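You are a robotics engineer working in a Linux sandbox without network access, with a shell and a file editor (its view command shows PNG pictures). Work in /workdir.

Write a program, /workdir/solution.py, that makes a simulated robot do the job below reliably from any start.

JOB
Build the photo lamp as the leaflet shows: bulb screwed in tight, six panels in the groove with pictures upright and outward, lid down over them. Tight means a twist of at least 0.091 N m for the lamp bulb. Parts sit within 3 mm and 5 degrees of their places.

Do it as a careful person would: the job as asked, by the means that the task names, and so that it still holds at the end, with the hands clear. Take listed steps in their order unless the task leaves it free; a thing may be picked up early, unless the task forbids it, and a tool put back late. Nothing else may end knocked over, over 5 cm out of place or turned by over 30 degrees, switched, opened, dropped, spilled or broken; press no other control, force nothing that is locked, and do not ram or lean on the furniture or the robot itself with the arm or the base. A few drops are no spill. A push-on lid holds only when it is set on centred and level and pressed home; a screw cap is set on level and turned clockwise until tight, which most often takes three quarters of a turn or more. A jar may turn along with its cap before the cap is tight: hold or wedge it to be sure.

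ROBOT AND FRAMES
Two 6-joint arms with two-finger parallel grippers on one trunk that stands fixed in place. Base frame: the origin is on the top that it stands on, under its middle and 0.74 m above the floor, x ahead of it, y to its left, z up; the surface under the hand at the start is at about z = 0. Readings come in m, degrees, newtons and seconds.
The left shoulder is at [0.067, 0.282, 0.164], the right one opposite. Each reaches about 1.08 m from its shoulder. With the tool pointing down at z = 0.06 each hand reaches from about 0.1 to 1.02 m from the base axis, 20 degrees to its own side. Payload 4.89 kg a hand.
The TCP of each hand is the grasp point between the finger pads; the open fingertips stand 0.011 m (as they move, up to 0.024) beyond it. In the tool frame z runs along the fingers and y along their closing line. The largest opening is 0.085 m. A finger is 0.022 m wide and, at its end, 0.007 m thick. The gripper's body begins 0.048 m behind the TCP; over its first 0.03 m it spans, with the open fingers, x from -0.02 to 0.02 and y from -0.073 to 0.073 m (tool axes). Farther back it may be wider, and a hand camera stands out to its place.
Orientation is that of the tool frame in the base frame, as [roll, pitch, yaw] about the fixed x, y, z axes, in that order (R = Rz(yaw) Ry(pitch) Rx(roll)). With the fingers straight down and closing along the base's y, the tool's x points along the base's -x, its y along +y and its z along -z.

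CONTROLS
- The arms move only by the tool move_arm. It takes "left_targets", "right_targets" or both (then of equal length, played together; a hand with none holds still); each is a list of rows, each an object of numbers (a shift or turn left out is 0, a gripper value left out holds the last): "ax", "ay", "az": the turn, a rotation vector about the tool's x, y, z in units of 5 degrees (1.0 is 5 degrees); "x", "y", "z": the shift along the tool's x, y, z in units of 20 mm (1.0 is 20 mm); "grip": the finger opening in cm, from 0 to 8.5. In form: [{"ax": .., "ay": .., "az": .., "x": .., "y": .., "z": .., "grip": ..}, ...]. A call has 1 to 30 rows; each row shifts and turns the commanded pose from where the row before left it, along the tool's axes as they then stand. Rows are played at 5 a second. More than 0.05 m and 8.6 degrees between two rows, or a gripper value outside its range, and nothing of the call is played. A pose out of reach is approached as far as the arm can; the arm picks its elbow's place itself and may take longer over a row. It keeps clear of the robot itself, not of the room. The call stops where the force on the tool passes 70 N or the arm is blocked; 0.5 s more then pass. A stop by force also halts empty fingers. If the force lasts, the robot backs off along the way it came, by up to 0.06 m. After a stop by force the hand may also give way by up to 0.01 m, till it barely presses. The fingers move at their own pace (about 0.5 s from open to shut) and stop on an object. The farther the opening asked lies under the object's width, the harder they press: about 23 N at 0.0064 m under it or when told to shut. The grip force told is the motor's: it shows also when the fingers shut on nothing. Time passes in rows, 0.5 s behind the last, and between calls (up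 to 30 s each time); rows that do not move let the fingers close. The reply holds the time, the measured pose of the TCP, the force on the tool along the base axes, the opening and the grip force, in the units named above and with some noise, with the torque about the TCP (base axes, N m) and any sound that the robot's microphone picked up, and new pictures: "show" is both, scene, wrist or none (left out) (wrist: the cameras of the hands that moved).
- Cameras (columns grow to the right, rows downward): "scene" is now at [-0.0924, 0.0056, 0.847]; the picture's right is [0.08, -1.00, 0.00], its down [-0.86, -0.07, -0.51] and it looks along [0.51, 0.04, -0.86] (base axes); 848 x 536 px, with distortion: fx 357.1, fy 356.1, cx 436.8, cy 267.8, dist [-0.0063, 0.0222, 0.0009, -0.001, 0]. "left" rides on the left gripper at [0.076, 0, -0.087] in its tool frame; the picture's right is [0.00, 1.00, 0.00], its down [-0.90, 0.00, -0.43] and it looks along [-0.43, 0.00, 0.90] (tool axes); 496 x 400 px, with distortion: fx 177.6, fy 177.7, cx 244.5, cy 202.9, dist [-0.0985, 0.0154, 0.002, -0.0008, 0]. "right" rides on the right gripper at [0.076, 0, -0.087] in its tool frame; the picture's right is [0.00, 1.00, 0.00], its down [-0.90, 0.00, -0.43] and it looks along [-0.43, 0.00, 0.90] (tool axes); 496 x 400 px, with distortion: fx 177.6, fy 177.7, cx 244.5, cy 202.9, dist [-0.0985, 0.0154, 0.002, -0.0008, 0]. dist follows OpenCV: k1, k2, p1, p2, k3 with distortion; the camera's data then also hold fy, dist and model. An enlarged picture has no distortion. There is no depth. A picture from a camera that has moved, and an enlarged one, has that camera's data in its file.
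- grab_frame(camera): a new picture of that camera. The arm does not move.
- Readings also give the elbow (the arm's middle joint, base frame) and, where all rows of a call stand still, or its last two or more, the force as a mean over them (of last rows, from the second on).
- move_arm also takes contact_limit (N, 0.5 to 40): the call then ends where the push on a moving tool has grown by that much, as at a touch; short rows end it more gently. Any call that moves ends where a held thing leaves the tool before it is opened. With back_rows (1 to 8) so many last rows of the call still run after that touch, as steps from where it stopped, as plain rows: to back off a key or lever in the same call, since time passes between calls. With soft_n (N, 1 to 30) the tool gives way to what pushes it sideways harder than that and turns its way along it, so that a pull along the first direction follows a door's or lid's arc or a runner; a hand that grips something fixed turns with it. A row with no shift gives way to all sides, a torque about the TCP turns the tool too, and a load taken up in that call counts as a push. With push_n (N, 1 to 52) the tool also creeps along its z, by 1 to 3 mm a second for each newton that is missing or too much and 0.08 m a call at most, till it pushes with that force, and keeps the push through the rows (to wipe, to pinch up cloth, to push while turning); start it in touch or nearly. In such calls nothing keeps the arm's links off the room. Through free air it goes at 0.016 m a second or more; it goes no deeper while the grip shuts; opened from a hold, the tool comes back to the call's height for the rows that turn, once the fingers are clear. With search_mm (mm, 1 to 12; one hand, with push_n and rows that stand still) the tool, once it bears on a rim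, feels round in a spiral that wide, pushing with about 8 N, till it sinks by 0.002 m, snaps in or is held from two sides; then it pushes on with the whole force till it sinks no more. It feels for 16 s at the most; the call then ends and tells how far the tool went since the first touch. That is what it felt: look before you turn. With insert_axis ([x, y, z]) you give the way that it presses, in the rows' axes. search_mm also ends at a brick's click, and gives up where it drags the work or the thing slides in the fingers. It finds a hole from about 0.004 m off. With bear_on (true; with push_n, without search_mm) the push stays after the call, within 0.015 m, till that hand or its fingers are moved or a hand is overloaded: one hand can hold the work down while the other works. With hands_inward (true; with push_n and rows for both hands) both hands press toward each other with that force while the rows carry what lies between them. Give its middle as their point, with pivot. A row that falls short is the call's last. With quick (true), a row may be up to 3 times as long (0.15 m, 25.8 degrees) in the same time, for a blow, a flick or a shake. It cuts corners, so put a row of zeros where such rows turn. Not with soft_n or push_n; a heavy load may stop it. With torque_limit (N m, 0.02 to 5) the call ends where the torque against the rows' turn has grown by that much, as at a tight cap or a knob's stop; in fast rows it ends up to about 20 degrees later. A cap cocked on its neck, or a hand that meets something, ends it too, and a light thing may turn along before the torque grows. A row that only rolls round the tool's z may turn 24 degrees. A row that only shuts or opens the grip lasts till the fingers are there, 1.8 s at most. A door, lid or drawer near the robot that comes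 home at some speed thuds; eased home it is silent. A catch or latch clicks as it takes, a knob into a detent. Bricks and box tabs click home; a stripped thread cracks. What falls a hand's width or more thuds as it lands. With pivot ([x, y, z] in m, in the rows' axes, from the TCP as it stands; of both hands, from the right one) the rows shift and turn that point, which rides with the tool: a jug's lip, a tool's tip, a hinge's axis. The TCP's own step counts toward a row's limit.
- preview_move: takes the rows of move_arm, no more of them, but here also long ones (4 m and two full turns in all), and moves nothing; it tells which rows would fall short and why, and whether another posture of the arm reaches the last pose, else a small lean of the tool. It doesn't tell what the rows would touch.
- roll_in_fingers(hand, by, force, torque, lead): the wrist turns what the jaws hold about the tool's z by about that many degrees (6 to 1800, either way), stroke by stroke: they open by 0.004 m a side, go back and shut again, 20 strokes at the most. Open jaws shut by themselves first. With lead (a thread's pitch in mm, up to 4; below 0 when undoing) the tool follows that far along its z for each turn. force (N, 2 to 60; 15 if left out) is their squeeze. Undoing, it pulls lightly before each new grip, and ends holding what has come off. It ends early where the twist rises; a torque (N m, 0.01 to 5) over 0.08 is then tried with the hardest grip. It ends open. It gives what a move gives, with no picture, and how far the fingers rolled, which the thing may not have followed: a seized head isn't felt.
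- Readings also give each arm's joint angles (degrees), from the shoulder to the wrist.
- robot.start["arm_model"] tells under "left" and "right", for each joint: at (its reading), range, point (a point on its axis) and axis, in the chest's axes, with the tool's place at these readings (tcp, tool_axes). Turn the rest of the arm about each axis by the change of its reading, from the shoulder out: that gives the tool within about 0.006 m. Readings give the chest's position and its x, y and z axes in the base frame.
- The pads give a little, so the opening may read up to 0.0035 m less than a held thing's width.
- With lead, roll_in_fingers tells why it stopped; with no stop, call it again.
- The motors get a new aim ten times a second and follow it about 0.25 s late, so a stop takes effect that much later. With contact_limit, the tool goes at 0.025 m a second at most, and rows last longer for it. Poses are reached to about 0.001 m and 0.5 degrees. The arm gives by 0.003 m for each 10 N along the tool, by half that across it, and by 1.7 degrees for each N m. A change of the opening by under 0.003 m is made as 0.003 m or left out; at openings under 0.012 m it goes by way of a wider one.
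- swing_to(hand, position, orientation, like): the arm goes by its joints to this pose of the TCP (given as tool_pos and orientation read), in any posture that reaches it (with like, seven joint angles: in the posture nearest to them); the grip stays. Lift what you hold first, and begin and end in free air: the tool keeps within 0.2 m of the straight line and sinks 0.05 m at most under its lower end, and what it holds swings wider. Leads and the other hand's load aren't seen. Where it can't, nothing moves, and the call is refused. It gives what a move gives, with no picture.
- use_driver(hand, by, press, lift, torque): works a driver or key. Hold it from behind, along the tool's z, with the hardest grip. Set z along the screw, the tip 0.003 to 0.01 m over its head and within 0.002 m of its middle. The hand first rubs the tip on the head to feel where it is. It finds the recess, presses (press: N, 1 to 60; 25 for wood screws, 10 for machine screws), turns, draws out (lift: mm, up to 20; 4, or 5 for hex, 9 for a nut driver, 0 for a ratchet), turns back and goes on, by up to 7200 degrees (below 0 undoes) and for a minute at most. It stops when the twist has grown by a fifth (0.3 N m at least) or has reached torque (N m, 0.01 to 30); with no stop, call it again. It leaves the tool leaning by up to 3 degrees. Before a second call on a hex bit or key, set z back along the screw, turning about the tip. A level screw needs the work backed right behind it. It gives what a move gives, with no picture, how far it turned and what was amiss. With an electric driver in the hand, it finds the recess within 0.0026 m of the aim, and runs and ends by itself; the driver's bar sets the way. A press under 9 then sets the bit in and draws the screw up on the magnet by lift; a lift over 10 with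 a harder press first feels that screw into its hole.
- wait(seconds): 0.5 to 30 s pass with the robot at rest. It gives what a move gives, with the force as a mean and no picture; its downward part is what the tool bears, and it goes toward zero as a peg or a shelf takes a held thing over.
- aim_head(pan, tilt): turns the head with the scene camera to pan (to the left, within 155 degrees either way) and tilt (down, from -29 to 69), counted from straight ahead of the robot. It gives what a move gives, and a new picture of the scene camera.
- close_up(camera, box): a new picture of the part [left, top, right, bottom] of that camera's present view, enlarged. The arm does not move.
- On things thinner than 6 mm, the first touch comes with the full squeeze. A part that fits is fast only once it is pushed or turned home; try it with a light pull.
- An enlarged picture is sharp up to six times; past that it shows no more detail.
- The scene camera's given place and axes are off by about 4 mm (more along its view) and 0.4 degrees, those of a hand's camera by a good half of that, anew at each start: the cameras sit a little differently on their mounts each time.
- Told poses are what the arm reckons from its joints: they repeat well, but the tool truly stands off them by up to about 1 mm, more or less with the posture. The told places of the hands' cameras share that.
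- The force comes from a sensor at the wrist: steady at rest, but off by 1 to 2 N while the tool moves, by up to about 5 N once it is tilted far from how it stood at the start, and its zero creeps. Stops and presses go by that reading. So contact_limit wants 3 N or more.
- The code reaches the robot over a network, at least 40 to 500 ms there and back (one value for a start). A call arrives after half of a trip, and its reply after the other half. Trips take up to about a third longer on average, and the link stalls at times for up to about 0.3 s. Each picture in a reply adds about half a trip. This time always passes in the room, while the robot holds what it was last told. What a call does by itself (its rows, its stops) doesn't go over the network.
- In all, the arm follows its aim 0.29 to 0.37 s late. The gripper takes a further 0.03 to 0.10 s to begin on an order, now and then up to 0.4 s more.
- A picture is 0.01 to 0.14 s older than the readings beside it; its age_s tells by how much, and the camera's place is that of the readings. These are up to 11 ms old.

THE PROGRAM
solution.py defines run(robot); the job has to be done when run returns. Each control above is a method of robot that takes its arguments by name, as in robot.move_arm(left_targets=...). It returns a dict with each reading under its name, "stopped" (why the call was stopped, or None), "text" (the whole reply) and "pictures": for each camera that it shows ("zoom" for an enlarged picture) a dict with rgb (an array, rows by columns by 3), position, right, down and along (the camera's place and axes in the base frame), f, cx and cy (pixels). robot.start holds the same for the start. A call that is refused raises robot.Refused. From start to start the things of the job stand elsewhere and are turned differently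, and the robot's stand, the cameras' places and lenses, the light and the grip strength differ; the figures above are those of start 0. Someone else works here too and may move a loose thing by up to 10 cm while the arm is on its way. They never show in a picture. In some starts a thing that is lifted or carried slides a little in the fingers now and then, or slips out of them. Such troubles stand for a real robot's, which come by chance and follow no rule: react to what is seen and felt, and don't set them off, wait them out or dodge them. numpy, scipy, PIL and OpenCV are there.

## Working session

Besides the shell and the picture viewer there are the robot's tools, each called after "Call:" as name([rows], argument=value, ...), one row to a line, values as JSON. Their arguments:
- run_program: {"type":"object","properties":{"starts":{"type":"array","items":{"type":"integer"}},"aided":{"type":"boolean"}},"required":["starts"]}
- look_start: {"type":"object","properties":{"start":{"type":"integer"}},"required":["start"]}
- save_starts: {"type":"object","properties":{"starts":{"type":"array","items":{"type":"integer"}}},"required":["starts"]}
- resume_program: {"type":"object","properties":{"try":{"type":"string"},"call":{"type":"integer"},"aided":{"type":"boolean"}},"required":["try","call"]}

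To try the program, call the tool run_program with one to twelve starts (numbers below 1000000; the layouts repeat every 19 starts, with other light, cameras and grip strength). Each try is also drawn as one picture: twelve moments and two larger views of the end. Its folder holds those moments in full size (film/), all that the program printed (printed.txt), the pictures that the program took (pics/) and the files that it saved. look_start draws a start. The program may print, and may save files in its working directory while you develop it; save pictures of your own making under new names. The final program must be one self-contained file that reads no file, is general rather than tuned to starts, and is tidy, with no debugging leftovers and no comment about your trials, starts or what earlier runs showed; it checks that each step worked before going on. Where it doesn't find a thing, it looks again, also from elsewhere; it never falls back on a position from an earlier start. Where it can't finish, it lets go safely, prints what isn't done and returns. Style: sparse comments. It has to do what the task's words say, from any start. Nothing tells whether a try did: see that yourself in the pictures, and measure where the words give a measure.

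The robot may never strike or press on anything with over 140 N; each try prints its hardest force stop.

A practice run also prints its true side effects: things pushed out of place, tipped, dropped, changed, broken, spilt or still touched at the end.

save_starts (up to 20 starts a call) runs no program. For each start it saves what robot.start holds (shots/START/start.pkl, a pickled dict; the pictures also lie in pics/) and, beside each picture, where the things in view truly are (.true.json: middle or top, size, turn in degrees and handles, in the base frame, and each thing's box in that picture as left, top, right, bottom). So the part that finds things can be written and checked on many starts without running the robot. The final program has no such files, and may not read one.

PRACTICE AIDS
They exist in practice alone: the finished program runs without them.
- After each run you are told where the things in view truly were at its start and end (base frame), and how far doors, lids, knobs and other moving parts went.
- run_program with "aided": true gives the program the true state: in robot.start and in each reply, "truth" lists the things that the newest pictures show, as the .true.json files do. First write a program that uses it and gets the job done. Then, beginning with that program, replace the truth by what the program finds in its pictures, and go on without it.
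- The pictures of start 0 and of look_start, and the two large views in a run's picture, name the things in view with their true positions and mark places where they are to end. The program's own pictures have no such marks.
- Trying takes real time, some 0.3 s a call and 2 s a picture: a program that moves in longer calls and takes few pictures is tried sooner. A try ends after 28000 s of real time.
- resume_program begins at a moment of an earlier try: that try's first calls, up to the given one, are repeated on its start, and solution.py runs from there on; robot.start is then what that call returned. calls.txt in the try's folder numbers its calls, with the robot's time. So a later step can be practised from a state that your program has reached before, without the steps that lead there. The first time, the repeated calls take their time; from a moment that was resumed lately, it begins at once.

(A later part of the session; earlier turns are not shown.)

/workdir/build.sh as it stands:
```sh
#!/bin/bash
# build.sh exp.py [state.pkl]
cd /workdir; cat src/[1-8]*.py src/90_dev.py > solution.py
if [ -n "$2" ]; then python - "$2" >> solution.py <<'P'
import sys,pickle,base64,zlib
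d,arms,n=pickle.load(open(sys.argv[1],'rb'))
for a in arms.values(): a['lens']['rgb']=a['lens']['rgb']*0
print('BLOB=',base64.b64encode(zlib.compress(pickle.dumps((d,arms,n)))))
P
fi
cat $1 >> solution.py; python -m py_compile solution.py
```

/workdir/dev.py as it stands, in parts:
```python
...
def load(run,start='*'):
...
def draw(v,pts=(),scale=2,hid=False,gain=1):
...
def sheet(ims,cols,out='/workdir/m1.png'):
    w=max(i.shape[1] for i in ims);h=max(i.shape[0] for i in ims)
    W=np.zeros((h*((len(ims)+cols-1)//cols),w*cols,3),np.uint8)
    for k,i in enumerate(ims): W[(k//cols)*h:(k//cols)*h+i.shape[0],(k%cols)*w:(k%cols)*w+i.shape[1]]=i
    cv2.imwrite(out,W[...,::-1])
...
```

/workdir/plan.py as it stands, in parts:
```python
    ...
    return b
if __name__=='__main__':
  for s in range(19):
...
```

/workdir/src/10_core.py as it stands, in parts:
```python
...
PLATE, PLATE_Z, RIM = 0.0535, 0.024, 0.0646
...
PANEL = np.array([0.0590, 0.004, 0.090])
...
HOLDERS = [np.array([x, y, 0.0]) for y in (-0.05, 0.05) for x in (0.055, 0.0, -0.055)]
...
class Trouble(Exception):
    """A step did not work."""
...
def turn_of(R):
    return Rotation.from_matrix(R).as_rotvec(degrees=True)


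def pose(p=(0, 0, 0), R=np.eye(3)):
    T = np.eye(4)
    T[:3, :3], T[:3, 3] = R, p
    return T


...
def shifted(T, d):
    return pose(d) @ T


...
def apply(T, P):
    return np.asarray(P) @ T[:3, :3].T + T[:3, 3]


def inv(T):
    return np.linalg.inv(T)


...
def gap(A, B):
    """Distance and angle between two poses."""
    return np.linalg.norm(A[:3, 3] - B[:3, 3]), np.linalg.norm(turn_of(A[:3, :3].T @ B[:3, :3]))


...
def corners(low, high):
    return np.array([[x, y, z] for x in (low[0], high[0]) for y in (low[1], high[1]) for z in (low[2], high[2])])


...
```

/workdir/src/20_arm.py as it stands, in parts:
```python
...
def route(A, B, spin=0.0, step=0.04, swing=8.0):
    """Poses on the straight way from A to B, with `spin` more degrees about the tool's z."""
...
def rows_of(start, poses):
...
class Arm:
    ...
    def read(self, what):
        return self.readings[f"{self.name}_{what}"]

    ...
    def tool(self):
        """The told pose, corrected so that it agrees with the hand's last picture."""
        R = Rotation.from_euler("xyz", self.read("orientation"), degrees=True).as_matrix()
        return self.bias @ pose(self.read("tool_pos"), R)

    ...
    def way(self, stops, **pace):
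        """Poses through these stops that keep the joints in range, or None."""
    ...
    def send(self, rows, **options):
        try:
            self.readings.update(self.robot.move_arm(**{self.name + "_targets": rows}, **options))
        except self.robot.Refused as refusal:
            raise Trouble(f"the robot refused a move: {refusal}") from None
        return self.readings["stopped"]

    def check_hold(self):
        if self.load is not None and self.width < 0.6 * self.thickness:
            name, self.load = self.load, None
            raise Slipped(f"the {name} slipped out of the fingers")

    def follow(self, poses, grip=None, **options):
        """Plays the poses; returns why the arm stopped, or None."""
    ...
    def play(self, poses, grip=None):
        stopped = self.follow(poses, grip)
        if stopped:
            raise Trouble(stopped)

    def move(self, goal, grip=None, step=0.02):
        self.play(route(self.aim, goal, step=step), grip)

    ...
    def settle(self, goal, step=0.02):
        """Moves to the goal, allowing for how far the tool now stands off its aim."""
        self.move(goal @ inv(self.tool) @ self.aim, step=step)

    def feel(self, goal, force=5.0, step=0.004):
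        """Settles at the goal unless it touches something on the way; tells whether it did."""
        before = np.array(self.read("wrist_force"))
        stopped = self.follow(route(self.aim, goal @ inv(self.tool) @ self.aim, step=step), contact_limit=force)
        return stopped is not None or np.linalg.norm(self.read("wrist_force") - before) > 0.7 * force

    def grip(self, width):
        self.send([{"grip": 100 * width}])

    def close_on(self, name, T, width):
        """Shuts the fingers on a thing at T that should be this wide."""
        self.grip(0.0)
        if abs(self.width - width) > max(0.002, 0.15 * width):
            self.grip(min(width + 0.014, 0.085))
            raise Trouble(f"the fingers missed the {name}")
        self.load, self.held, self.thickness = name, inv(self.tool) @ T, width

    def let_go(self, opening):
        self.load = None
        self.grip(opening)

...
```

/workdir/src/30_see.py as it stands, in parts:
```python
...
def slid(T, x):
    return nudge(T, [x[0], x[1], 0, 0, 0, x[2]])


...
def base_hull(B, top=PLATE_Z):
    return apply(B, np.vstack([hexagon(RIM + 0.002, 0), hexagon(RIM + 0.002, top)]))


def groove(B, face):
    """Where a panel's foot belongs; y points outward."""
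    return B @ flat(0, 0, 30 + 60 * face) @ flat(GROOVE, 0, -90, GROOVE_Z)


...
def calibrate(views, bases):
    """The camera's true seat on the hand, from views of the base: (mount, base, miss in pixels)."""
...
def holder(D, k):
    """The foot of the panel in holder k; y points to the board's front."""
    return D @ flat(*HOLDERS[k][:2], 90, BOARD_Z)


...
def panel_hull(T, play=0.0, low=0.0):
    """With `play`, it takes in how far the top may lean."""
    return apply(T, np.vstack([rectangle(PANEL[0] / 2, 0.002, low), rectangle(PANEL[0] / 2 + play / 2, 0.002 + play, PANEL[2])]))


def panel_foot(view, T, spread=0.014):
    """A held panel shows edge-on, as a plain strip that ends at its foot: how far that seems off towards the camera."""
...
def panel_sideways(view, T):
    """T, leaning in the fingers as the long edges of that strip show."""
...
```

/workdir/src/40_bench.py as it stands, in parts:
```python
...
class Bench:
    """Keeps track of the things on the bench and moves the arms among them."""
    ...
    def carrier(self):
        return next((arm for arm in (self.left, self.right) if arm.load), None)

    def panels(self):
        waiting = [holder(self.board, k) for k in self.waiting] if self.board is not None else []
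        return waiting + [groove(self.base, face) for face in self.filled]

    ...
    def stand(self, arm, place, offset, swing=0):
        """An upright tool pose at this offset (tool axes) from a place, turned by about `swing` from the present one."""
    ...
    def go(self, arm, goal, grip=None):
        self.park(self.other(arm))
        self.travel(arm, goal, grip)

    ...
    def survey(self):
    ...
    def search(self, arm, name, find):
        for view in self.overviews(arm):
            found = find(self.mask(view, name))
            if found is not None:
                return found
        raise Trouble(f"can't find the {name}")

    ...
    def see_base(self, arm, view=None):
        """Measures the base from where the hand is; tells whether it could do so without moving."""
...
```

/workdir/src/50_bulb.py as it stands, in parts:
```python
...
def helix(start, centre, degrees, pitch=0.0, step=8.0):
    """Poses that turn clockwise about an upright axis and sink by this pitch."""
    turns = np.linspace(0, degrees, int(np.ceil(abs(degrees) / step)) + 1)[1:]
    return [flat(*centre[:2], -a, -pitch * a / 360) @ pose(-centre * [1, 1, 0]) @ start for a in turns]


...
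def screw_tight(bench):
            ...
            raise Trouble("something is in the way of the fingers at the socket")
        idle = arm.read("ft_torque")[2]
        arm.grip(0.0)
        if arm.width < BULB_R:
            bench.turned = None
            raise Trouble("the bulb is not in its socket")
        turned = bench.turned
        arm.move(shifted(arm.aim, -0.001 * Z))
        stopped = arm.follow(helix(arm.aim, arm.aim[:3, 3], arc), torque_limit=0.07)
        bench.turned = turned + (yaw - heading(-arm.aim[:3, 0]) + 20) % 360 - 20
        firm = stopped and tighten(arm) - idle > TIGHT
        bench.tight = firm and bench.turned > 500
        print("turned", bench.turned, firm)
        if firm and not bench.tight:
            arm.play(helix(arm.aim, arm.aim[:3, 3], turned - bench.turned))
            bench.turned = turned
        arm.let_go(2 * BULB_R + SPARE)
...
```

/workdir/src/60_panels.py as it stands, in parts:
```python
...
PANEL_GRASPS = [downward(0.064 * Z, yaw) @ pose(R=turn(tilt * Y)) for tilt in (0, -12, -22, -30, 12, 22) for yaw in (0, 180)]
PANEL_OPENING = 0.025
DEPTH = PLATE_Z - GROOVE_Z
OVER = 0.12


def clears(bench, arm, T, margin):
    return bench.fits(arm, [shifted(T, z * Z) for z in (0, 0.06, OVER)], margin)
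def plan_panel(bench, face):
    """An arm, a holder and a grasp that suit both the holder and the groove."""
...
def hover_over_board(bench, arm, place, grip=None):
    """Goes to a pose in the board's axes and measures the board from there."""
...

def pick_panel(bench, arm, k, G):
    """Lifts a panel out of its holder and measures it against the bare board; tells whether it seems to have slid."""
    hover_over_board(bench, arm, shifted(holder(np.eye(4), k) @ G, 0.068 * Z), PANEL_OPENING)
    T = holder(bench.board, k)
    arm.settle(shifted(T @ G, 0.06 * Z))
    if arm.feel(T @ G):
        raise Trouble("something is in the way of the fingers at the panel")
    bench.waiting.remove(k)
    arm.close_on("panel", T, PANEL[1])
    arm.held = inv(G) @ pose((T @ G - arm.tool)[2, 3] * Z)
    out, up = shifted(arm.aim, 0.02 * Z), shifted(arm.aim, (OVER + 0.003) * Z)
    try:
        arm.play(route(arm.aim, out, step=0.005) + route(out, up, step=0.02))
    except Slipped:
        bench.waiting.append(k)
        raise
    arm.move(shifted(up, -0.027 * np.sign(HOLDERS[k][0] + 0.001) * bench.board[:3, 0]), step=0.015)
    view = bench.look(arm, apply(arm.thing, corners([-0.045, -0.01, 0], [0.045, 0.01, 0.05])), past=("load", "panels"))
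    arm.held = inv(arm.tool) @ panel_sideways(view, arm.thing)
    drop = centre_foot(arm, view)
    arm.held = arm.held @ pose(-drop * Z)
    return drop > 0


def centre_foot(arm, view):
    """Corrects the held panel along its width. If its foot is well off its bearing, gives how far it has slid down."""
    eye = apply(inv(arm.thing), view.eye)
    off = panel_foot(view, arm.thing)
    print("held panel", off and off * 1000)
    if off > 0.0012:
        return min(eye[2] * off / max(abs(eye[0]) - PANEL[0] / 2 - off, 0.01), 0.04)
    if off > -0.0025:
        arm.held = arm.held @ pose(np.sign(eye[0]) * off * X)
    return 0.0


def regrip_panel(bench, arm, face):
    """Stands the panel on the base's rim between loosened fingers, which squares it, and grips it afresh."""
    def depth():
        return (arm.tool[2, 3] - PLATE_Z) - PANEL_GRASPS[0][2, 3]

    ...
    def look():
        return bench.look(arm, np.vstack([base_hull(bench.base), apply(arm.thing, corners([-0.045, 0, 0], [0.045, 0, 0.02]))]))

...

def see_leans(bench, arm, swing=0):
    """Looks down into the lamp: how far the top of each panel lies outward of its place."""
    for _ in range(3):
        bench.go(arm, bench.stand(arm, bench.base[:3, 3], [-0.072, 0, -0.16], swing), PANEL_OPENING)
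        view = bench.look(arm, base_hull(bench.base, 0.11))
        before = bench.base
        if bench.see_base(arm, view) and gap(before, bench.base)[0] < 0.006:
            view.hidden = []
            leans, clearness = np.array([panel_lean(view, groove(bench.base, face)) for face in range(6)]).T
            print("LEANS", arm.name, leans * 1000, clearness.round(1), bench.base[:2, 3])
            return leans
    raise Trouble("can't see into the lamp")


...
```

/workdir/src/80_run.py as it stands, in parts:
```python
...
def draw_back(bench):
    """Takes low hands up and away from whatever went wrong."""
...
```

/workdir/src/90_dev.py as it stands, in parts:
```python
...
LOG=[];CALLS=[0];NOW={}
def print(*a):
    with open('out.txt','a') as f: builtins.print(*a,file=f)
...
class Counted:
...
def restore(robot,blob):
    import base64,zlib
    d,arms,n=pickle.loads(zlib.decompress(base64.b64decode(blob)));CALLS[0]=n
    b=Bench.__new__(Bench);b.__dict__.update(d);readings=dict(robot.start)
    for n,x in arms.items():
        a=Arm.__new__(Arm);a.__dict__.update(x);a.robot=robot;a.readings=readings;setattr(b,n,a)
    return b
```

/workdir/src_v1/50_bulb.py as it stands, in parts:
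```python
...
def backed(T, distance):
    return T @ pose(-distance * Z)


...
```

```bash
cd /workdir
./lg.sh 24 6 220 226 200; ./lg.sh 24 6 112 129 120 | grep -v "^  *#"; grep -n "left the tool\|slipped" -B3 runs/024_start0/out.txt | cut -c1-170 | head; python - <<'E'
p='src/60_panels.py';s=open(p).read()
old=s[s.index('def pick_panel('):s.index('def see_leans(')]
new='''def pick_panel(bench, arm, k, G):
    """Lifts a panel out of its holder and measures it against the bare board; tells whether it seems to have slid."""
    hover_over_board(bench, arm, shifted(holder(np.eye(4), k) @ G, 0.068 * Z), PANEL_OPENING)
    T = holder(bench.board, k)
    arm.settle(shifted(T @ G, 0.06 * Z))
    if arm.feel(T @ G):
        raise Trouble("something is in the way of the fingers at the panel")
    bench.waiting.remove(k)
    arm.close_on("panel", T, PANEL[1])
    arm.held = inv(G) @ pose((T @ G - arm.tool)[2, 3] * Z)
    out, up = shifted(arm.aim, 0.02 * Z), shifted(arm.aim, (OVER + 0.003) * Z)
    try:
        arm.play(route(arm.aim, out, step=0.005) + route(out, up, step=0.02))
    except Slipped:
        bench.waiting.append(k)
        raise
    arm.move(shifted(up, -0.027 * np.sign(HOLDERS[k][0] + 0.001) * bench.board[:3, 0]), step=0.015)
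    view = look_at_foot(bench, arm)
    arm.held = inv(arm.tool) @ panel_sideways(view, arm.thing)
    if centre_foot(arm, view, 0.0012):
        return False
    foot = apply(arm.thing, np.sign(apply(inv(arm.thing), view.eye)[0]) * (PANEL[0] / 2 + panel_foot(view, arm.thing)) * X)
    arm.held = pose(slide_towards(arm, view, foot) * Z) @ arm.held
    return True


def look_at_foot(bench, arm):
    return bench.look(arm, apply(arm.thing, corners([-0.045, -0.01, 0], [0.045, 0.01, 0.05])), past=("load", "panels"))


def centre_foot(arm, view, limit):
    """Corrects the held panel along its width, if its foot shows within this limit of its place."""
    off = panel_foot(view, arm.thing)
    print("held panel", off * 1000)
    if abs(off) < limit:
        arm.held = arm.held @ pose(np.sign(apply(inv(arm.thing), view.eye)[0]) * off * X)
    return abs(off) < limit


def regrip_panel(bench, arm, face):
    """Stands the panel on the base's rim between loosened fingers, which squares it, and grips it afresh."""
    def depth():
        return (arm.tool[2, 3] - PLATE_Z) - PANEL_GRASPS[0][2, 3]

    rim = groove(bench.base, face) @ pose([0, 0.005, DEPTH])
    arm.move(shifted(arm.aim, 0.02 * Z))
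    arm.settle(shifted(rim, (arm.thing - rim)[2, 3] * Z) @ inv(arm.held))
    touched = arm.feel(shifted(rim, 0.006 * Z) @ inv(arm.held), 4.0, 0.003) or arm.feel(shifted(arm.tool, -(depth() + 0.008) * Z), 4.0, 0.002)
    print("stands", depth() * 1000, (inv(rim) @ arm.thing)[:3, 3] * 1000)
    if not touched or depth() > 0.05:
        raise Trouble("the panel does not find the base's rim")
    T = shifted(arm.thing, (rim - arm.thing)[2, 3] / arm.tool[2, 2] * arm.tool[:3, 2])
    arm.let_go(0.01)
    arm.feel(backed(arm.tool, depth() / arm.tool[2, 2]), 4.0, 0.002)
    arm.close_on("panel", T, PANEL[1])
    arm.move(shifted(arm.aim, 0.008 * Z))
    centre_foot(arm, look_at_foot(bench, arm), 0.008)


def insert_panel(bench, arm, face):
    """Lowers the panel into the groove, feeling round for it if need be; tells whether it reached the floor."""
    def tool_for(height):
        return groove(bench.base, face) @ pose([0, ERR[0], height]) @ inv(arm.held)

    def foot():
        return (inv(groove(bench.base, face)) @ arm.thing)[:3, 3]

    touched = any(arm.feel(tool_for(DEPTH + height), 4.0, step) for height, step in ((0.007, 0.004), (0.004, 0.002), (0.0015, 0.002)))
    print("foot", foot() * 1000)
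    if not touched and not arm.feel(shifted(arm.tool, -(foot()[2] + 0.004) * Z), 4.0, 0.001):
        raise Trouble("the groove is not where it was")
    print("foot after", foot() * 1000)
    if 0.008 < foot()[2] < DEPTH + 0.005:
        arm.search()
        print("foot searched", foot() * 1000)
    return foot()[2] < 0.006


def seat_panel(bench, arm, face, sure):
    """Sets the held panel into the groove; unless its place in the fingers is sure, it is gripped afresh first."""
    def over():
        return groove(bench.base, face) @ pose(OVER * Z) @ inv(arm.held)

    for _ in range(5):
        bench.go(arm, over())
        view = bench.look(arm, np.vstack([base_hull(bench.base), panel_hull(arm.thing)[:4]]))
        if bench.see_base(arm, view) and gap(arm.aim, over())[0] < 0.004:
            break
    arm.settle(shifted(over(), -0.008 * Z))
    if not (sure and panel_foot(view, arm.thing) < 0.0015 and insert_panel(bench, arm, face)):
        print("REGRIP")
        regrip_panel(bench, arm, face)
        arm.settle(shifted(over(), (DEPTH + 0.008 - OVER) * Z))
        if not insert_panel(bench, arm, face):
            raise Trouble("a panel does not enter the groove")
    arm.let_go(0.016)
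    bench.filled.append(face)
    arm.move(shifted(arm.aim, 0.07 * Z), step=0.01)


def fit_a_panel(bench):
    """The three sides opposite the switch come first."""
    face = next(face for face in (bench.switch + np.array([3, 2, 4, 1, 5, 0])) % 6 if face not in bench.filled)
    arm, sure = bench.carrier(), False
    if arm is None:
        arm, k, G = plan_panel(bench, face)
        print("PANEL", face, arm.name, k, turn_of(G[:3, :3]))
        sure = not pick_panel(bench, arm, k, G)
    seat_panel(bench, arm, face, sure)


'''
s=s.replace(old,new)
s=s.replace('''    foot = apply(arm.thing, np.sign(apply(inv(arm.thing), view.eye)[0]) * (PANEL[0] / 2 + panel_foot(view, arm.thing)) * X)
    arm.held = pose(slide_towards(arm, view, foot) * Z) @ arm.held
    return True
''','''    arm.held = pose(np.clip(SLIDE_PER_OFFSET * panel_foot(view, arm.thing), 0, 0.04) * Z) @ arm.held
    return True
''')
s=s.replace("OVER = 0.12\n","OVER = 0.12\nSLIDE_PER_OFFSET = 4.0\nERR=[0]\n")
open(p,'w').write(s)
p='src/20_arm.py';s=open(p).read()
s=s.replace('''    def grip(self, width):
''','''    def search(self):
        """Presses down lightly and feels round for an opening."""
        self.send([{}] * 3, push_n=6, search_mm=3, insert_axis=[float(v) for v in -self.aim[2, :3]])
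        print(self.readings["time"], [l for l in self.readings["text"].split("\\n") if not l.startswith(("left_", "right_", "chest", "head"))], self.read("wrist_force"))
        self.aim = self.tool
        self.check_hold()

    def grip(self, width):
''')
open(p,'w').write(s)
p='src/50_bulb.py';s=open(p).read()
s=s.replace("stopped = arm.follow(helix(arm.aim, arm.aim[:3, 3], arc), torque_limit=0.07)","stopped = arm.follow(helix(arm.aim, arm.aim[:3, 3], arc, step=8.0 if turned + arc < 1000 else 3.0), torque_limit=0.07)")
open(p,'w').write(s)
E
cat > exp.py <<'E'
def run(robot):
    robot=Counted(robot);b=restore(robot,BLOB)
    try:
        for e in (0.001,-0.0012,0.002,-0.002,0.0006,0.0015):
            ERR[0]=e;print('ERR',e)
            try: fit_a_panel(b)
            except Trouble as t: print('Trouble',t);draw_back(b)
    except Exception: print('CRASH',traceback.format_exc()[-1500:])
E
ls runs/024_start11/*.pkl; grep CHECKPOINT runs/024_start11/out.txt | head -3
```

```text
 #221 go l [0.3492,0.2543,0.133] err [-1.5 -0. -0.5] [0.1 0.2 0.2] F [0.4,0.2,0.4] T 0.02 w 0.0248 0.1 
 #222 go l [0.3497,0.2544,0.0716] err [-1.4 0.3 -1.5] [-0.2 0.2 0.] F [0.1,0.0,0.4] T 0.02 w 0.0248 0.1 
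 #223 grip l [0.3496,0.2544,0.0718] err [-1.5 0.3 -1.3] [-0.2 0.1 0.] F [0.2,0.2,0.6] T 0.03 w 0.0041 38.5 
 #224 go l [0.349,0.2548,0.1954] err [-2.2 0.7 -0.7] [-0.2 0.1 0.] F [0.6,-0.1,-0.6] T 0.01 w 0.0041 38.4 
 #225 go l [0.3225,0.2547,0.1952] err [-1.7 1.5 -0.9] [-0.2 -0. 0.] F [0.5,0.7,-0.1] T 0.01 w 0.0 34.4 ['heard: thud']
Trouble with panel 5 of 6: the panel slipped out of the fingers
FAIL run fit_a_panel pick_panel move play follow follow check_hold
sideways [0.0002 0.182] 0.9166 55
held panel 1.3814
base [0.5993 1.0137] -27.6504 0.9114 175
held panel 0.0
REGRIP
stands -0.5588 [0.2653 -0.4245 -4.761]
runs/024_start11/state0.pkl
runs/024_start11/state115.pkl
runs/024_start11/state142.pkl
runs/024_start11/state166.pkl
runs/024_start11/state189.pkl
runs/024_start11/state212.pkl
runs/024_start11/state235.pkl
runs/024_start11/state258.pkl
runs/024_start11/state31.pkl
runs/024_start11/views.pkl
CHECKPOINT 0 finding the parts
CHECKPOINT 31 the bulb
CHECKPOINT 115 panel 1 of 6
```

```bash
cd /workdir; ./build.sh exp.py runs/024_start11/state115.pkl
```

```text
(no output)
```

Call:
resume_program(try="runs/024_start11", call=115)

```text
start 11: the program ran to its end; ended at 482 s after 144 calls; force stops 0; side effects: none; picture: runs/025_start11/film.png
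truly, at the start (base frame, m): photo lamp base middle [0.325, -0.096, 0.02], turned 172.0 degrees; photo panel middle [0.238, 0.16, 0.054], turned -86.0 degrees; photo panel middle [0.291, 0.164, 0.054], turned -86.0 degrees; photo panel middle [0.348, 0.168, 0.054], turned -86.0 degrees; photo panel middle [0.246, 0.06, 0.054], turned -86.0 degrees; photo panel middle [0.299, 0.064, 0.054], turned -86.0 degrees; photo panel middle [0.356, 0.068, 0.054], turned -86.0 degrees; photo lamp lid middle [0.254, -0.403, 0.026], turned -97.0 degrees; lamp bulb middle [0.332, -0.225, 0.022], turned -108.0 degrees; photo lamp leaflet middle [0.579, -0.135, 0.133], turned -101.0 degrees; lid board middle [0.281, -0.311, 0.012], turned -91.0 degrees; panel board middle [0.295, 0.114, 0.012], turned -86.0 degrees; folded cleaning cloth middle [0.94, 0.31, 0.13], turned 180.0 degrees
truly, at the end (base frame, m): photo lamp base middle [0.326, -0.097, 0.02], turned 171.0 degrees; photo panel middle [0.316, -0.154, 0.057], turned -9.0 degrees; photo panel middle [0.369, -0.131, 0.057], turned 51.0 degrees; photo panel middle [0.377, -0.077, 0.057], turned 111.0 degrees; photo panel middle [0.271, -0.117, 0.057], turned -69.0 degrees; photo panel middle [0.281, -0.061, 0.057], turned -129.0 degrees; photo panel middle [0.334, -0.044, 0.057], turned 171.0 degrees; photo lamp lid middle [0.254, -0.403, 0.026], turned -97.0 degrees; lamp bulb middle [0.326, -0.097, 0.06], turned 131.0 degrees; panel board middle [0.296, 0.114, 0.012], turned -86.0 degrees; photo lamp leaflet middle [0.579, -0.135, 0.133], turned -101.0 degrees; lid board middle [0.281, -0.311, 0.012], turned -91.0 degrees
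```

```bash
cd /workdir; grep -v "^  #\|^  look\|^board\|^sideways\|^PANEL" runs/025_start11/out.txt | sed "s/'time: [0-9.]*', //; s/\([0-9]\.[0-9][0-9]\)[0-9]*/\1/g" | cut -c1-330
```

```text
ERR 0.00
held panel -0.32
base [-0.57  1.54] -8.62 0.95 182
foot [ 0.88  1.70 12.97]
foot after [ 0.60  0.52 10.07]
265.0 ["left joints allow a turn about the tool's z of: [40.0, -310.0]", 'the left tool went since the first touch: [-0.00, -0.00, 0.00]', 'stopped in row 3 (left hand): it sank and bears again, or is held from two sides; the commanded pose is now the measured one'] [-0.9, 0.2, 0.1]
foot searched [ 0.82  3.07 -0.12]
ERR -0.00
held panel 0.24
base [-0.00 -2.26] -8.81 0.93 160
foot [ 0.54 -1.97 12.79]
foot after [ 0.08 -1.77  11.39]
306.9 ["left joints allow a turn about the tool's z of: [340.0, -10.0]", 'the left tool went since the first touch: [-0.00, -0.00, -0.01]', 'stopped in row 3 (left hand): it sank and bears again, or is held from two sides; the commanded pose is now the measured one'] [0.1, 0.3, 0.9]
foot searched [ 0.49  0.07 -0.49 ]
ERR 0.00
held panel 0.16
base [ 0.07 -0.61] -8.88 0.87 145
foot [ 0.15  2.41  13.76]
foot after [-0.71  2.22 11.96]
347.6 ["left joints allow a turn about the tool's z of: [90.0, -250.0]", 'the left tool went since the first touch: [-0.00, 0.00, -0.01]', 'stopped in row 3 (left hand): it sank and bears again, or is held from two sides; the commanded pose is now the measured one'] [-0.2, 0.4, 0.7]
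foot searched [-0.23  0.38 -0.33]
ERR -0.00
held panel 0.16
base [0.30 0.53] -8.86 0.88 105
foot [ 0.12   -2.47 13.03]
foot after [ 0.26 -2.48 12.03]
387.6 ["left joints allow a turn about the tool's z of: [270.0, -70.0]", 'the left tool went since the first touch: [-0.00, 0.00, -0.01]', 'stopped in row 3 (left hand): it sank and bears again, or is held from two sides; the commanded pose is now the measured one'] [-0.4, 0.7, 0.6]
foot searched [-0.35 -0.14 -0.06]
ERR 0.00
held panel 0.81
base [-0.26 -0.71] -8.83 0.90 109
foot [ 0.09  0.40 13.12]
foot after [0.10  0.34 6.42]
REGRIP
stands 5.91 [-0.47  0.89   6.41]
held panel -0.16
foot [-0.73  0.30 12.84]
foot after [ 0.46  0.58  -0.25]
ERR 0.00
held panel -0.08
base [0.41 0.24] -8.79 0.77 72
foot [ 0.75  1.73 13.59]
foot after [ 0.76  1.63 12.19]
478.9 ["left joints allow a turn about the tool's z of: [210.0, -140.0]", 'the left tool went since the first touch: [0.00, -0.00, -0.01]', 'stopped in row 3 (left hand): it sank and bears again, or is held from two sides; the commanded pose is now the measured one'] [0.0, 0.2, 0.3]
foot searched [ 0.42 -0.06  0.10]
```

```bash
cd /workdir
sed -i 's/pose(\[0, ERR\[0\], height\])/pose(height * Z)/; /^ERR=\[0\]/d' src/60_panels.py
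sed -i '/print(self.readings\["time"\], \[l for/d' src/20_arm.py
cat > exp.py <<'E'
def run(robot):
    robot=Counted(robot);b=Bench(robot)
    rng=np.random.default_rng(int(abs(robot.start['left_tool_pos'][0])*1e4))
    try:
        b.survey();b.calibrate(b.left);arm=b.left
        fallen=[]
        for n in range(5):
            face = next(face for face in (b.switch + np.array([3, 2, 4, 1, 5, 0])) % 6 if face not in b.filled)
            arm,k,G=plan_panel(b,face)
            if n in (1,3):
                try: fit_a_panel(b)
                except Trouble as t: print('Trouble',t);draw_back(b)
                continue
            hover_over_board(b, arm, shifted(holder(np.eye(4), k) @ G, 0.068 * Z), PANEL_OPENING)
            T = holder(b.board, k);arm.settle(shifted(T @ G, 0.06 * Z))
            if arm.feel(T @ G): draw_back(b);b.waiting.remove(k);continue
            arm.grip(0);b.waiting.remove(k)
            up=shifted(arm.aim,.123*Z);aside=shifted(up, -0.027 * np.sign(HOLDERS[k][0] + 0.001) * b.board[:3, 0]);over=groove(b.base,face)@pose(OVER*Z)@G
            legs=[route(arm.aim,up,step=.02),route(up,aside,step=.015),arm.way([aside,over]),route(over,shifted(over,-.1*Z),step=.006)]
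            leg=rng.choice([0,1,2,2,2,3]);poses=sum(legs[:leg],[]);i=len(poses)+rng.integers(len(legs[leg])//2 if leg==0 else 0,len(legs[leg]));poses=(poses+legs[leg]+[legs[leg][-1]]*3)[:i+3]
            if i>20: arm.play(poses[:15]);poses=poses[15:];i-=15
            rows=rows_of(arm.aim,poses);rows[i]['grip']=.8;arm.send(rows);arm.aim=arm.tool
            arm.move(shifted(arm.aim,.1*Z));place=arm.aim[:3,3]*[1,1,0];i0=len(LOG);tr=[]
            for sw in (0,120,120):
                b.go(arm,b.stand(arm,place,[0,0,-.3],sw),.085);b.look(arm,place+corners([-.2,-.2,0],[.2,.2,0]))
            t=robot.grab_frame(camera='left')['truth'];t=t['things'] if isinstance(t,dict) else t
            std=[apply(T,.045*Z) for T in b.panels()]+fallen
            new=[x for x in t if x['name']=='photo panel' and min([np.linalg.norm(np.array(x['centre'])-p) for p in std]+[1])>.01]
            print('FALLEN',n,'leg',leg,'k',k,'face',face,'views',i0,place,[(x['centre'],x['yaw'],x['tilt'],x['foot_top_z']) for x in new])
            if new:
                c=np.array(new[0]['centre']);fallen.append(c)
                for sw in (0,-120,-120):
                    b.go(arm,b.stand(arm,c*[1,1,0],[.04,0,-.19],sw));b.look(arm,c+corners([-.07]*3,[.07]*3))
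            pickle.dump((n,i0,k,face,place,new),open('truths.pkl','ab'))
    except Exception: print('CRASH',traceback.format_exc()[-1500:])
E
./build.sh exp.py
```

```text
(no output)
```

Call:
run_program(starts=[0,1,3,5,7,12,13,16], aided=true)

```text
start 0: the program ran to its end; ended at 190 s after 114 calls; force stops 0; side effects: none; picture: runs/026_start0/film.png
truly, at the start (base frame, m): photo lamp base middle [0.227, 0.008, 0.02], turned -19.0 degrees; photo panel middle [0.142, 0.278, 0.054], turned -92.0 degrees; photo panel middle [0.194, 0.276, 0.054], turned -92.0 degrees; photo panel middle [0.252, 0.274, 0.054], turned -92.0 degrees; photo panel middle [0.138, 0.178, 0.054], turned -92.0 degrees; photo panel middle [0.19, 0.176, 0.054], turned -92.0 degrees; photo panel middle [0.248, 0.174, 0.054], turned -92.0 degrees; photo lamp lid middle [0.153, -0.249, 0.026], turned -4.0 degrees; lamp bulb middle [0.142, -0.13, 0.043], turned -89.0 degrees; photo lamp leaflet middle [0.489, -0.004, 0.133], turned -83.0 degrees; panel board middle [0.193, 0.226, 0.012], turned -92.0 degrees; lid board middle [0.188, -0.224, 0.012], turned -89.0 degrees
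truly, at the end (base frame, m): photo lamp base middle [0.227, 0.008, 0.02], turned -19.0 degrees; photo panel middle [0.142, 0.278, 0.054], turned -92.0 degrees; photo panel middle [0.195, 0.276, 0.054], turned -92.0 degrees; photo panel middle [0.243, 0.21, 0.053], turned -137.0 degrees; photo panel middle [0.118, 0.11, 0.008], turned 48.0 degrees; photo panel middle [0.245, 0.063, 0.057], turned 161.0 degrees; photo panel middle [0.248, 0.174, 0.054], turned -92.0 degrees; photo lamp lid middle [0.153, -0.249, 0.026], turned -4.0 degrees; lamp bulb middle [0.142, -0.13, 0.043], turned -89.0 degrees; panel board middle [0.192, 0.226, 0.012], turned -92.0 degrees; photo lamp leaflet middle [0.489, -0.004, 0.133], turned -83.0 degrees; lid board middle [0.188, -0.224, 0.012], turned -89.0 degrees

start 1: the program ran to its end; ended at 236 s after 139 calls; force stops 0; side effects: none; picture: runs/026_start1/film.png
truly, at the start (base frame, m): photo lamp base middle [0.271, -0.186, 0.02], turned 146.0 degrees; photo panel middle [0.189, 0.077, 0.054], turned -92.0 degrees; photo panel middle [0.242, 0.075, 0.054], turned -92.0 degrees; photo panel middle [0.299, 0.073, 0.054], turned -92.0 degrees; photo panel middle [0.186, -0.023, 0.054], turned -92.0 degrees; photo panel middle [0.238, -0.025, 0.054], turned -92.0 degrees; photo panel middle [0.295, -0.027, 0.054], turned -92.0 degrees; photo lamp lid middle [0.229, -0.521, 0.026], turned -73.0 degrees; photo lamp leaflet middle [0.495, -0.088, 0.133], turned -92.0 degrees; folded cleaning cloth middle [0.89, 0.21, 0.13], turned 180.0 degrees; panel board middle [0.24, 0.025, 0.012], turned -92.0 degrees; lid board middle [0.222, -0.423, 0.012], turned -92.0 degrees
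truly, at the end (base frame, m): photo lamp base middle [0.271, -0.186, 0.02], turned 146.0 degrees; photo panel middle [0.138, 0.079, 0.007], turned -92.0 degrees; photo panel middle [0.253, 0.043, 0.025], turned -69.0 degrees; photo panel middle [0.228, -0.062, 0.039], turned -90.0 degrees; photo panel middle [0.24, -0.234, 0.057], turned -34.0 degrees; photo panel middle [0.246, -0.025, 0.054], turned -92.0 degrees; photo panel middle [0.298, -0.027, 0.054], turned -92.0 degrees; photo lamp lid middle [0.229, -0.521, 0.026], turned -73.0 degrees; lamp bulb middle [0.18, -0.326, 0.043], turned -92.0 degrees; panel board middle [0.245, 0.025, 0.012], turned -92.0 degrees; photo lamp leaflet middle [0.495, -0.088, 0.133], turned -92.0 degrees

start 3: the program ran to its end; ended at 277 s after 146 calls; force stops 0; side effects: none; picture: runs/026_start3/film.png
truly, at the start (base frame, m): photo lamp base middle [0.299, -0.077, 0.02], turned -79.0 degrees; photo panel middle [0.217, 0.176, 0.054], turned -87.0 degrees; photo panel middle [0.27, 0.18, 0.054], turned -87.0 degrees; photo panel middle [0.327, 0.183, 0.054], turned -87.0 degrees; photo panel middle [0.223, 0.076, 0.054], turned -87.0 degrees; photo panel middle [0.276, 0.08, 0.054], turned -87.0 degrees; photo panel middle [0.333, 0.083, 0.054], turned -87.0 degrees; photo lamp lid middle [0.322, -0.426, 0.026], turned 25.0 degrees; lamp bulb middle [0.34, -0.248, 0.022], turned -125.0 degrees; photo lamp leaflet middle [0.559, -0.203, 0.133], turned -90.0 degrees; panel board middle [0.273, 0.13, 0.012], turned -87.0 degrees; lid board middle [0.3, -0.325, 0.012], turned -93.0 degrees
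truly, at the end (base frame, m): photo lamp base middle [0.299, -0.077, 0.02], turned -79.0 degrees; photo panel middle [0.319, -0.014, 0.026], turned 147.0 degrees; photo panel middle [0.242, -0.019, 0.017], turned 133.0 degrees; photo panel middle [0.324, 0.01, 0.028], turned 177.0 degrees; photo panel middle [0.357, -0.067, 0.057], turned 101.0 degrees; photo panel middle [0.336, -0.122, 0.057], turned 41.0 degrees; photo panel middle [0.334, 0.084, 0.054], turned -86.0 degrees; photo lamp lid middle [0.322, -0.426, 0.026], turned 25.0 degrees; lamp bulb middle [0.34, -0.248, 0.022], turned -125.0 degrees; panel board middle [0.273, 0.13, 0.012], turned -86.0 degrees; photo lamp leaflet middle [0.559, -0.203, 0.133], turned -90.0 degrees; lid board middle [0.3, -0.325, 0.012], turned -93.0 degrees

start 5: the program ran to its end; ended at 248 s after 142 calls; force stops 0; side effects: none; picture: runs/026_start5/film.png
truly, at the start (base frame, m): photo lamp base middle [0.284, -0.032, 0.02], turned -21.0 degrees; photo panel middle [0.187, 0.225, 0.054], turned -90.0 degrees; photo panel middle [0.24, 0.225, 0.054], turned -90.0 degrees; photo panel middle [0.297, 0.225, 0.054], turned -90.0 degrees; photo panel middle [0.187, 0.125, 0.054], turned -90.0 degrees; photo panel middle [0.24, 0.125, 0.054], turned -90.0 degrees; photo panel middle [0.297, 0.125, 0.054], turned -90.0 degrees; photo lamp lid middle [0.283, -0.308, 0.026], turned -21.0 degrees; lamp bulb middle [0.222, -0.172, 0.022], turned -7.0 degrees; photo lamp leaflet middle [0.508, -0.052, 0.133], turned -87.0 degrees; lid board middle [0.24, -0.27, 0.012], turned -90.0 degrees; panel board middle [0.24, 0.175, 0.012], turned -90.0 degrees; folded cleaning cloth middle [0.89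, 0.36, 0.13], turned 180.0 degrees
truly, at the end (base frame, m): photo lamp base middle [0.284, -0.032, 0.02], turned -21.0 degrees; photo panel middle [0.138, 0.225, 0.014], turned -90.0 degrees; photo panel middle [0.325, -0.207, 0.009], turned 79.0 degrees; photo panel middle [0.271, 0.09, 0.05], turned -104.0 degrees; photo panel middle [0.306, 0.022, 0.057], turned 159.0 degrees; photo panel middle [0.34, -0.023, 0.057], turned 99.0 degrees; photo panel middle [0.298, 0.125, 0.054], turned -90.0 degrees; photo lamp lid middle [0.283, -0.308, 0.026], turned -21.0 degrees; lamp bulb middle [0.241, -0.172, 0.022], turned 0.0 degrees; panel board middle [0.24, 0.175, 0.012], turned -90.0 degrees; photo lamp leaflet middle [0.508, -0.052, 0.133], turned -87.0 degrees; lid board middle [0.24, -0.27, 0.012], turned -90.0 degrees

start 7: the program ran to its end; ended at 276 s after 149 calls; force stops 0; side effects: none; picture: runs/026_start7/film.png
truly, at the start (base frame, m): photo lamp base middle [0.302, -0.086, 0.02], turned -134.0 degrees; photo panel middle [0.234, 0.18, 0.054], turned -87.0 degrees; photo panel middle [0.287, 0.183, 0.054], turned -87.0 degrees; photo panel middle [0.344, 0.186, 0.054], turned -87.0 degrees; photo panel middle [0.24, 0.08, 0.054], turned -87.0 degrees; photo panel middle [0.293, 0.083, 0.054], turned -87.0 degrees; photo panel middle [0.35, 0.086, 0.054], turned -87.0 degrees; photo lamp lid middle [0.324, -0.369, 0.026], turned 85.0 degrees; lamp bulb middle [0.342, -0.225, 0.022], turned 140.0 degrees; photo lamp leaflet middle [0.539, -0.033, 0.133], turned -88.0 degrees; lid board middle [0.284, -0.314, 0.012], turned -99.0 degrees; panel board middle [0.29, 0.133, 0.012], turned -87.0 degrees
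truly, at the end (base frame, m): photo lamp base middle [0.302, -0.086, 0.02], turned -134.0 degrees; photo panel middle [0.393, -0.018, 0.015], turned -110.0 degrees; photo panel middle [0.34, 0.13, 0.037], turned -88.0 degrees; photo panel middle [0.246, 0.013, 0.008], turned -82.0 degrees; photo panel middle [0.343, -0.125, 0.057], turned 46.0 degrees; photo panel middle [0.287, -0.141, 0.057], turned -14.0 degrees; photo panel middle [0.351, 0.086, 0.054], turned -87.0 degrees; photo lamp lid middle [0.324, -0.369, 0.026], turned 85.0 degrees; lamp bulb middle [0.342, -0.225, 0.022], turned 140.0 degrees; panel board middle [0.291, 0.133, 0.012], turned -87.0 degrees; photo lamp leaflet middle [0.539, -0.033, 0.133], turned -88.0 degrees; lid board middle [0.284, -0.314, 0.012], turned -99.0 degrees

start 12: the program ran to its end; ended at 292 s after 142 calls; force stops 0; side effects: none; picture: runs/026_start12/film.png
truly, at the start (base frame, m): photo lamp base middle [0.318, -0.009, 0.02], turned -17.0 degrees; photo panel middle [0.24, 0.277, 0.054], turned -94.0 degrees; photo panel middle [0.293, 0.273, 0.054], turned -94.0 degrees; photo panel middle [0.35, 0.269, 0.054], turned -94.0 degrees; photo panel middle [0.233, 0.177, 0.054], turned -94.0 degrees; photo panel middle [0.286, 0.173, 0.054], turned -94.0 degrees; photo panel middle [0.343, 0.169, 0.054], turned -94.0 degrees; photo lamp lid middle [0.345, -0.327, 0.024], turned 83.0 degrees; lamp bulb middle [0.297, -0.212, 0.022], turned -64.0 degrees; photo lamp leaflet middle [0.551, -0.058, 0.133], turned -91.0 degrees; folded cleaning cloth middle [0.94, 0.41, 0.13], turned 180.0 degrees
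truly, at the end (base frame, m): photo lamp base middle [0.318, -0.009, 0.02], turned -17.0 degrees; photo panel middle [0.264, 0.072, 0.002], turned 132.0 degrees; photo panel middle [0.291, 0.273, 0.054], turned -94.0 degrees; photo panel middle [0.352, 0.269, 0.054], turned -94.0 degrees; photo panel middle [0.333, 0.045, 0.057], turned 163.0 degrees; photo panel middle [0.374, 0.005, 0.057], turned 103.0 degrees; photo panel middle [0.344, 0.169, 0.054], turned -94.0 degrees; photo lamp lid middle [0.345, -0.327, 0.024], turned 83.0 degrees; lamp bulb middle [0.297, -0.212, 0.022], turned -64.0 degrees; panel board middle [0.29, 0.223, 0.012], turned -94.0 degrees; photo lamp leaflet middle [0.551, -0.058, 0.133], turned -91.0 degrees

start 13: the program ran to its end; ended at 283 s after 157 calls; force stops 0; side effects: none; picture: runs/026_start13/film.png
truly, at the start (base frame, m): photo lamp base middle [0.326, -0.046, 0.02], turned 3.0 degrees; photo panel middle [0.219, 0.213, 0.054], turned -86.0 degrees; photo panel middle [0.272, 0.216, 0.054], turned -86.0 degrees; photo panel middle [0.329, 0.22, 0.054], turned -86.0 degrees; photo panel middle [0.225, 0.113, 0.054], turned -86.0 degrees; photo panel middle [0.278, 0.117, 0.054], turned -86.0 degrees; photo panel middle [0.335, 0.12, 0.054], turned -86.0 degrees; photo lamp lid middle [0.305, -0.343, 0.026], turned -162.0 degrees; lamp bulb middle [0.276, -0.243, 0.022], turned -65.0 degrees; photo lamp leaflet middle [0.583, 0.005, 0.133], turned -88.0 degrees; lid board middle [0.28, -0.278, 0.012], turned -77.0 degrees; panel board middle [0.275, 0.167, 0.012], turned -86.0 degrees; folded cleaning cloth middle [0.94, 0.36, 0.13], turned 180.0 degrees
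truly, at the end (base frame, m): photo lamp base middle [0.326, -0.043, 0.02], turned 5.0 degrees; photo panel middle [0.179, 0.234, 0.016], turned -87.0 degrees; photo panel middle [0.427, 0.003, 0.002], turned -156.0 degrees; photo panel middle [0.328, 0.22, 0.054], turned -86.0 degrees; photo panel middle [0.321, 0.015, 0.057], turned -175.0 degrees; photo panel middle [0.395, 0.049, 0.005], turned -167.0 degrees; photo panel middle [0.33, 0.119, 0.054], turned -86.0 degrees; photo lamp lid middle [0.305, -0.343, 0.026], turned -162.0 degrees; lamp bulb middle [0.276, -0.243, 0.022], turned -65.0 degrees; panel board middle [0.275, 0.167, 0.012], turned -86.0 degrees; photo lamp leaflet middle [0.583, 0.005, 0.133], turned -88.0 degrees

start 16: the program ran to its end; ended at 270 s after 156 calls; force stops 0; side effects: none; picture: runs/026_start16/film.png
truly, at the start (base frame, m): photo lamp base middle [0.258, 0.019, 0.02], turned 165.0 degrees; photo panel middle [0.188, 0.286, 0.054], turned -94.0 degrees; photo panel middle [0.241, 0.282, 0.054], turned -94.0 degrees; photo panel middle [0.298, 0.278, 0.054], turned -94.0 degrees; photo panel middle [0.181, 0.186, 0.054], turned -94.0 degrees; photo panel middle [0.233, 0.182, 0.054], turned -94.0 degrees; photo panel middle [0.29, 0.178, 0.054], turned -94.0 degrees; photo lamp lid middle [0.285, -0.257, 0.026], turned 98.0 degrees; lamp bulb middle [0.262, -0.123, 0.022], turned -91.0 degrees; photo lamp leaflet middle [0.514, 0.02, 0.133], turned -85.0 degrees; panel board middle [0.237, 0.232, 0.012], turned -94.0 degrees
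truly, at the end (base frame, m): photo lamp base middle [0.258, 0.019, 0.02], turned 165.0 degrees; photo panel middle [0.189, 0.285, 0.054], turned -94.0 degrees; photo panel middle [0.244, -0.036, 0.057], turned -15.0 degrees; photo panel middle [0.202, 0.007, 0.069], turned -75.0 degrees; photo panel middle [0.12, -0.039, 0.002], turned 106.0 degrees; photo panel middle [0.206, 0.005, 0.057], turned -75.0 degrees; photo panel middle [0.226, 0.186, 0.025], turned -110.0 degrees; photo lamp lid middle [0.285, -0.257, 0.026], turned 98.0 degrees; lamp bulb middle [0.262, -0.123, 0.022], turned -91.0 degrees; lid board middle [0.24, -0.22, 0.012], turned -90.0 degrees; panel board middle [0.238, 0.232, 0.012], turned -94.0 degrees; photo lamp leaflet middle [0.514, 0.02, 0.133], turned -85.0 degrees
```

```bash
cd /workdir; grep -h "CRASH\|Trouble" -A0 runs/026_*/out.txt | cut -c1-150; cat > fal.py <<'E'
from dev import *
def cases(run=26):
    for d in sorted(glob.glob(f'runs/{run:03d}_start*')):
        s=int(d.split('start')[1]);V=load(run,s)
        with open(d+'/truths.pkl','rb') as f:
            while True:
                try: n,i0,k,face,place,new=pickle.load(f)
                except EOFError: break
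                yield s,n,k,face,place,new,V[i0:i0+3],(V[i0+3:i0+6] if new else [])
if __name__=='__main__':
    ims=[]
    for s,n,k,face,place,new,A,B in cases():
        print(s,n,k,[(x['centre'],x['yaw'],x['tilt']) for x in new])
        v=B[0] if B else A[0];im=cv2.resize(draw(v,scale=1),(372,296));cv2.putText(im,f'{s}/{n}',(5,20),0,.7,(255,255,0),2);ims.append(im)
    sheet(ims,5)
E
python fal.py
```

```text
Trouble something is in the way of the fingers at the panel
--
Trouble the fingers missed the panel
--
Trouble a panel does not enter the groove
--
Trouble a panel does not enter the groove
0 0 2 [([0.119, 0.111, 0.013], 46.0, 90)]
0 2 3 [([0.244, 0.21, 0.053], -136.0, 10)]
1 0 5 [([0.14, 0.079, 0.014], -92.0, 106)]
1 2 4 [([0.228, -0.012, 0.052], -93.0, 16)]
1 4 3 [([0.253, 0.043, 0.025], -69.0, 90), ([0.228, -0.062, 0.039], -90.0, 90), ([0.246, -0.025, 0.054], -92.0, 4)]
12 0 5 [([0.264, 0.072, 0.002], 132.0, 90)]
12 2 4 [([0.291, 0.273, 0.054], -94.0, 4)]
12 4 3 [([0.352, 0.269, 0.054], -94.0, 5)]
13 0 5 [([0.179, 0.233, 0.016], -87.0, 108)]
13 2 4 [([0.427, 0.003, 0.002], -156.0, 90)]
13 4 3 [([0.328, 0.22, 0.054], -86.0, 1), ([0.395, 0.049, 0.005], -167.0, 94)]
16 0 2 [([0.12, -0.039, 0.002], 106.0, 90)]
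16 2 1 [([0.206, 0.005, 0.057], -75.0, 3)]
16 4 0 [([0.202, 0.007, 0.069], -75.0, 3), ([0.226, 0.186, 0.025], -110.0, 90)]
3 0 5 [([0.318, -0.016, 0.026], 144.0, 90)]
3 2 4 [([0.246, -0.018, 0.018], 133.0, 90)]
3 4 3 [([0.324, 0.01, 0.028], 177.0, 94)]
5 0 5 [([0.139, 0.225, 0.014], -90.0, 106)]
5 2 4 [([0.325, -0.207, 0.009], 79.0, 98)]
5 4 3 [([0.271, 0.09, 0.05], -104.0, 26)]
7 0 5 [([0.393, -0.018, 0.015], -110.0, 97)]
7 2 4 [([0.34, 0.13, 0.037], -88.0, 90)]
7 4 3 [([0.246, 0.013, 0.008], -82.0, 91)]
```

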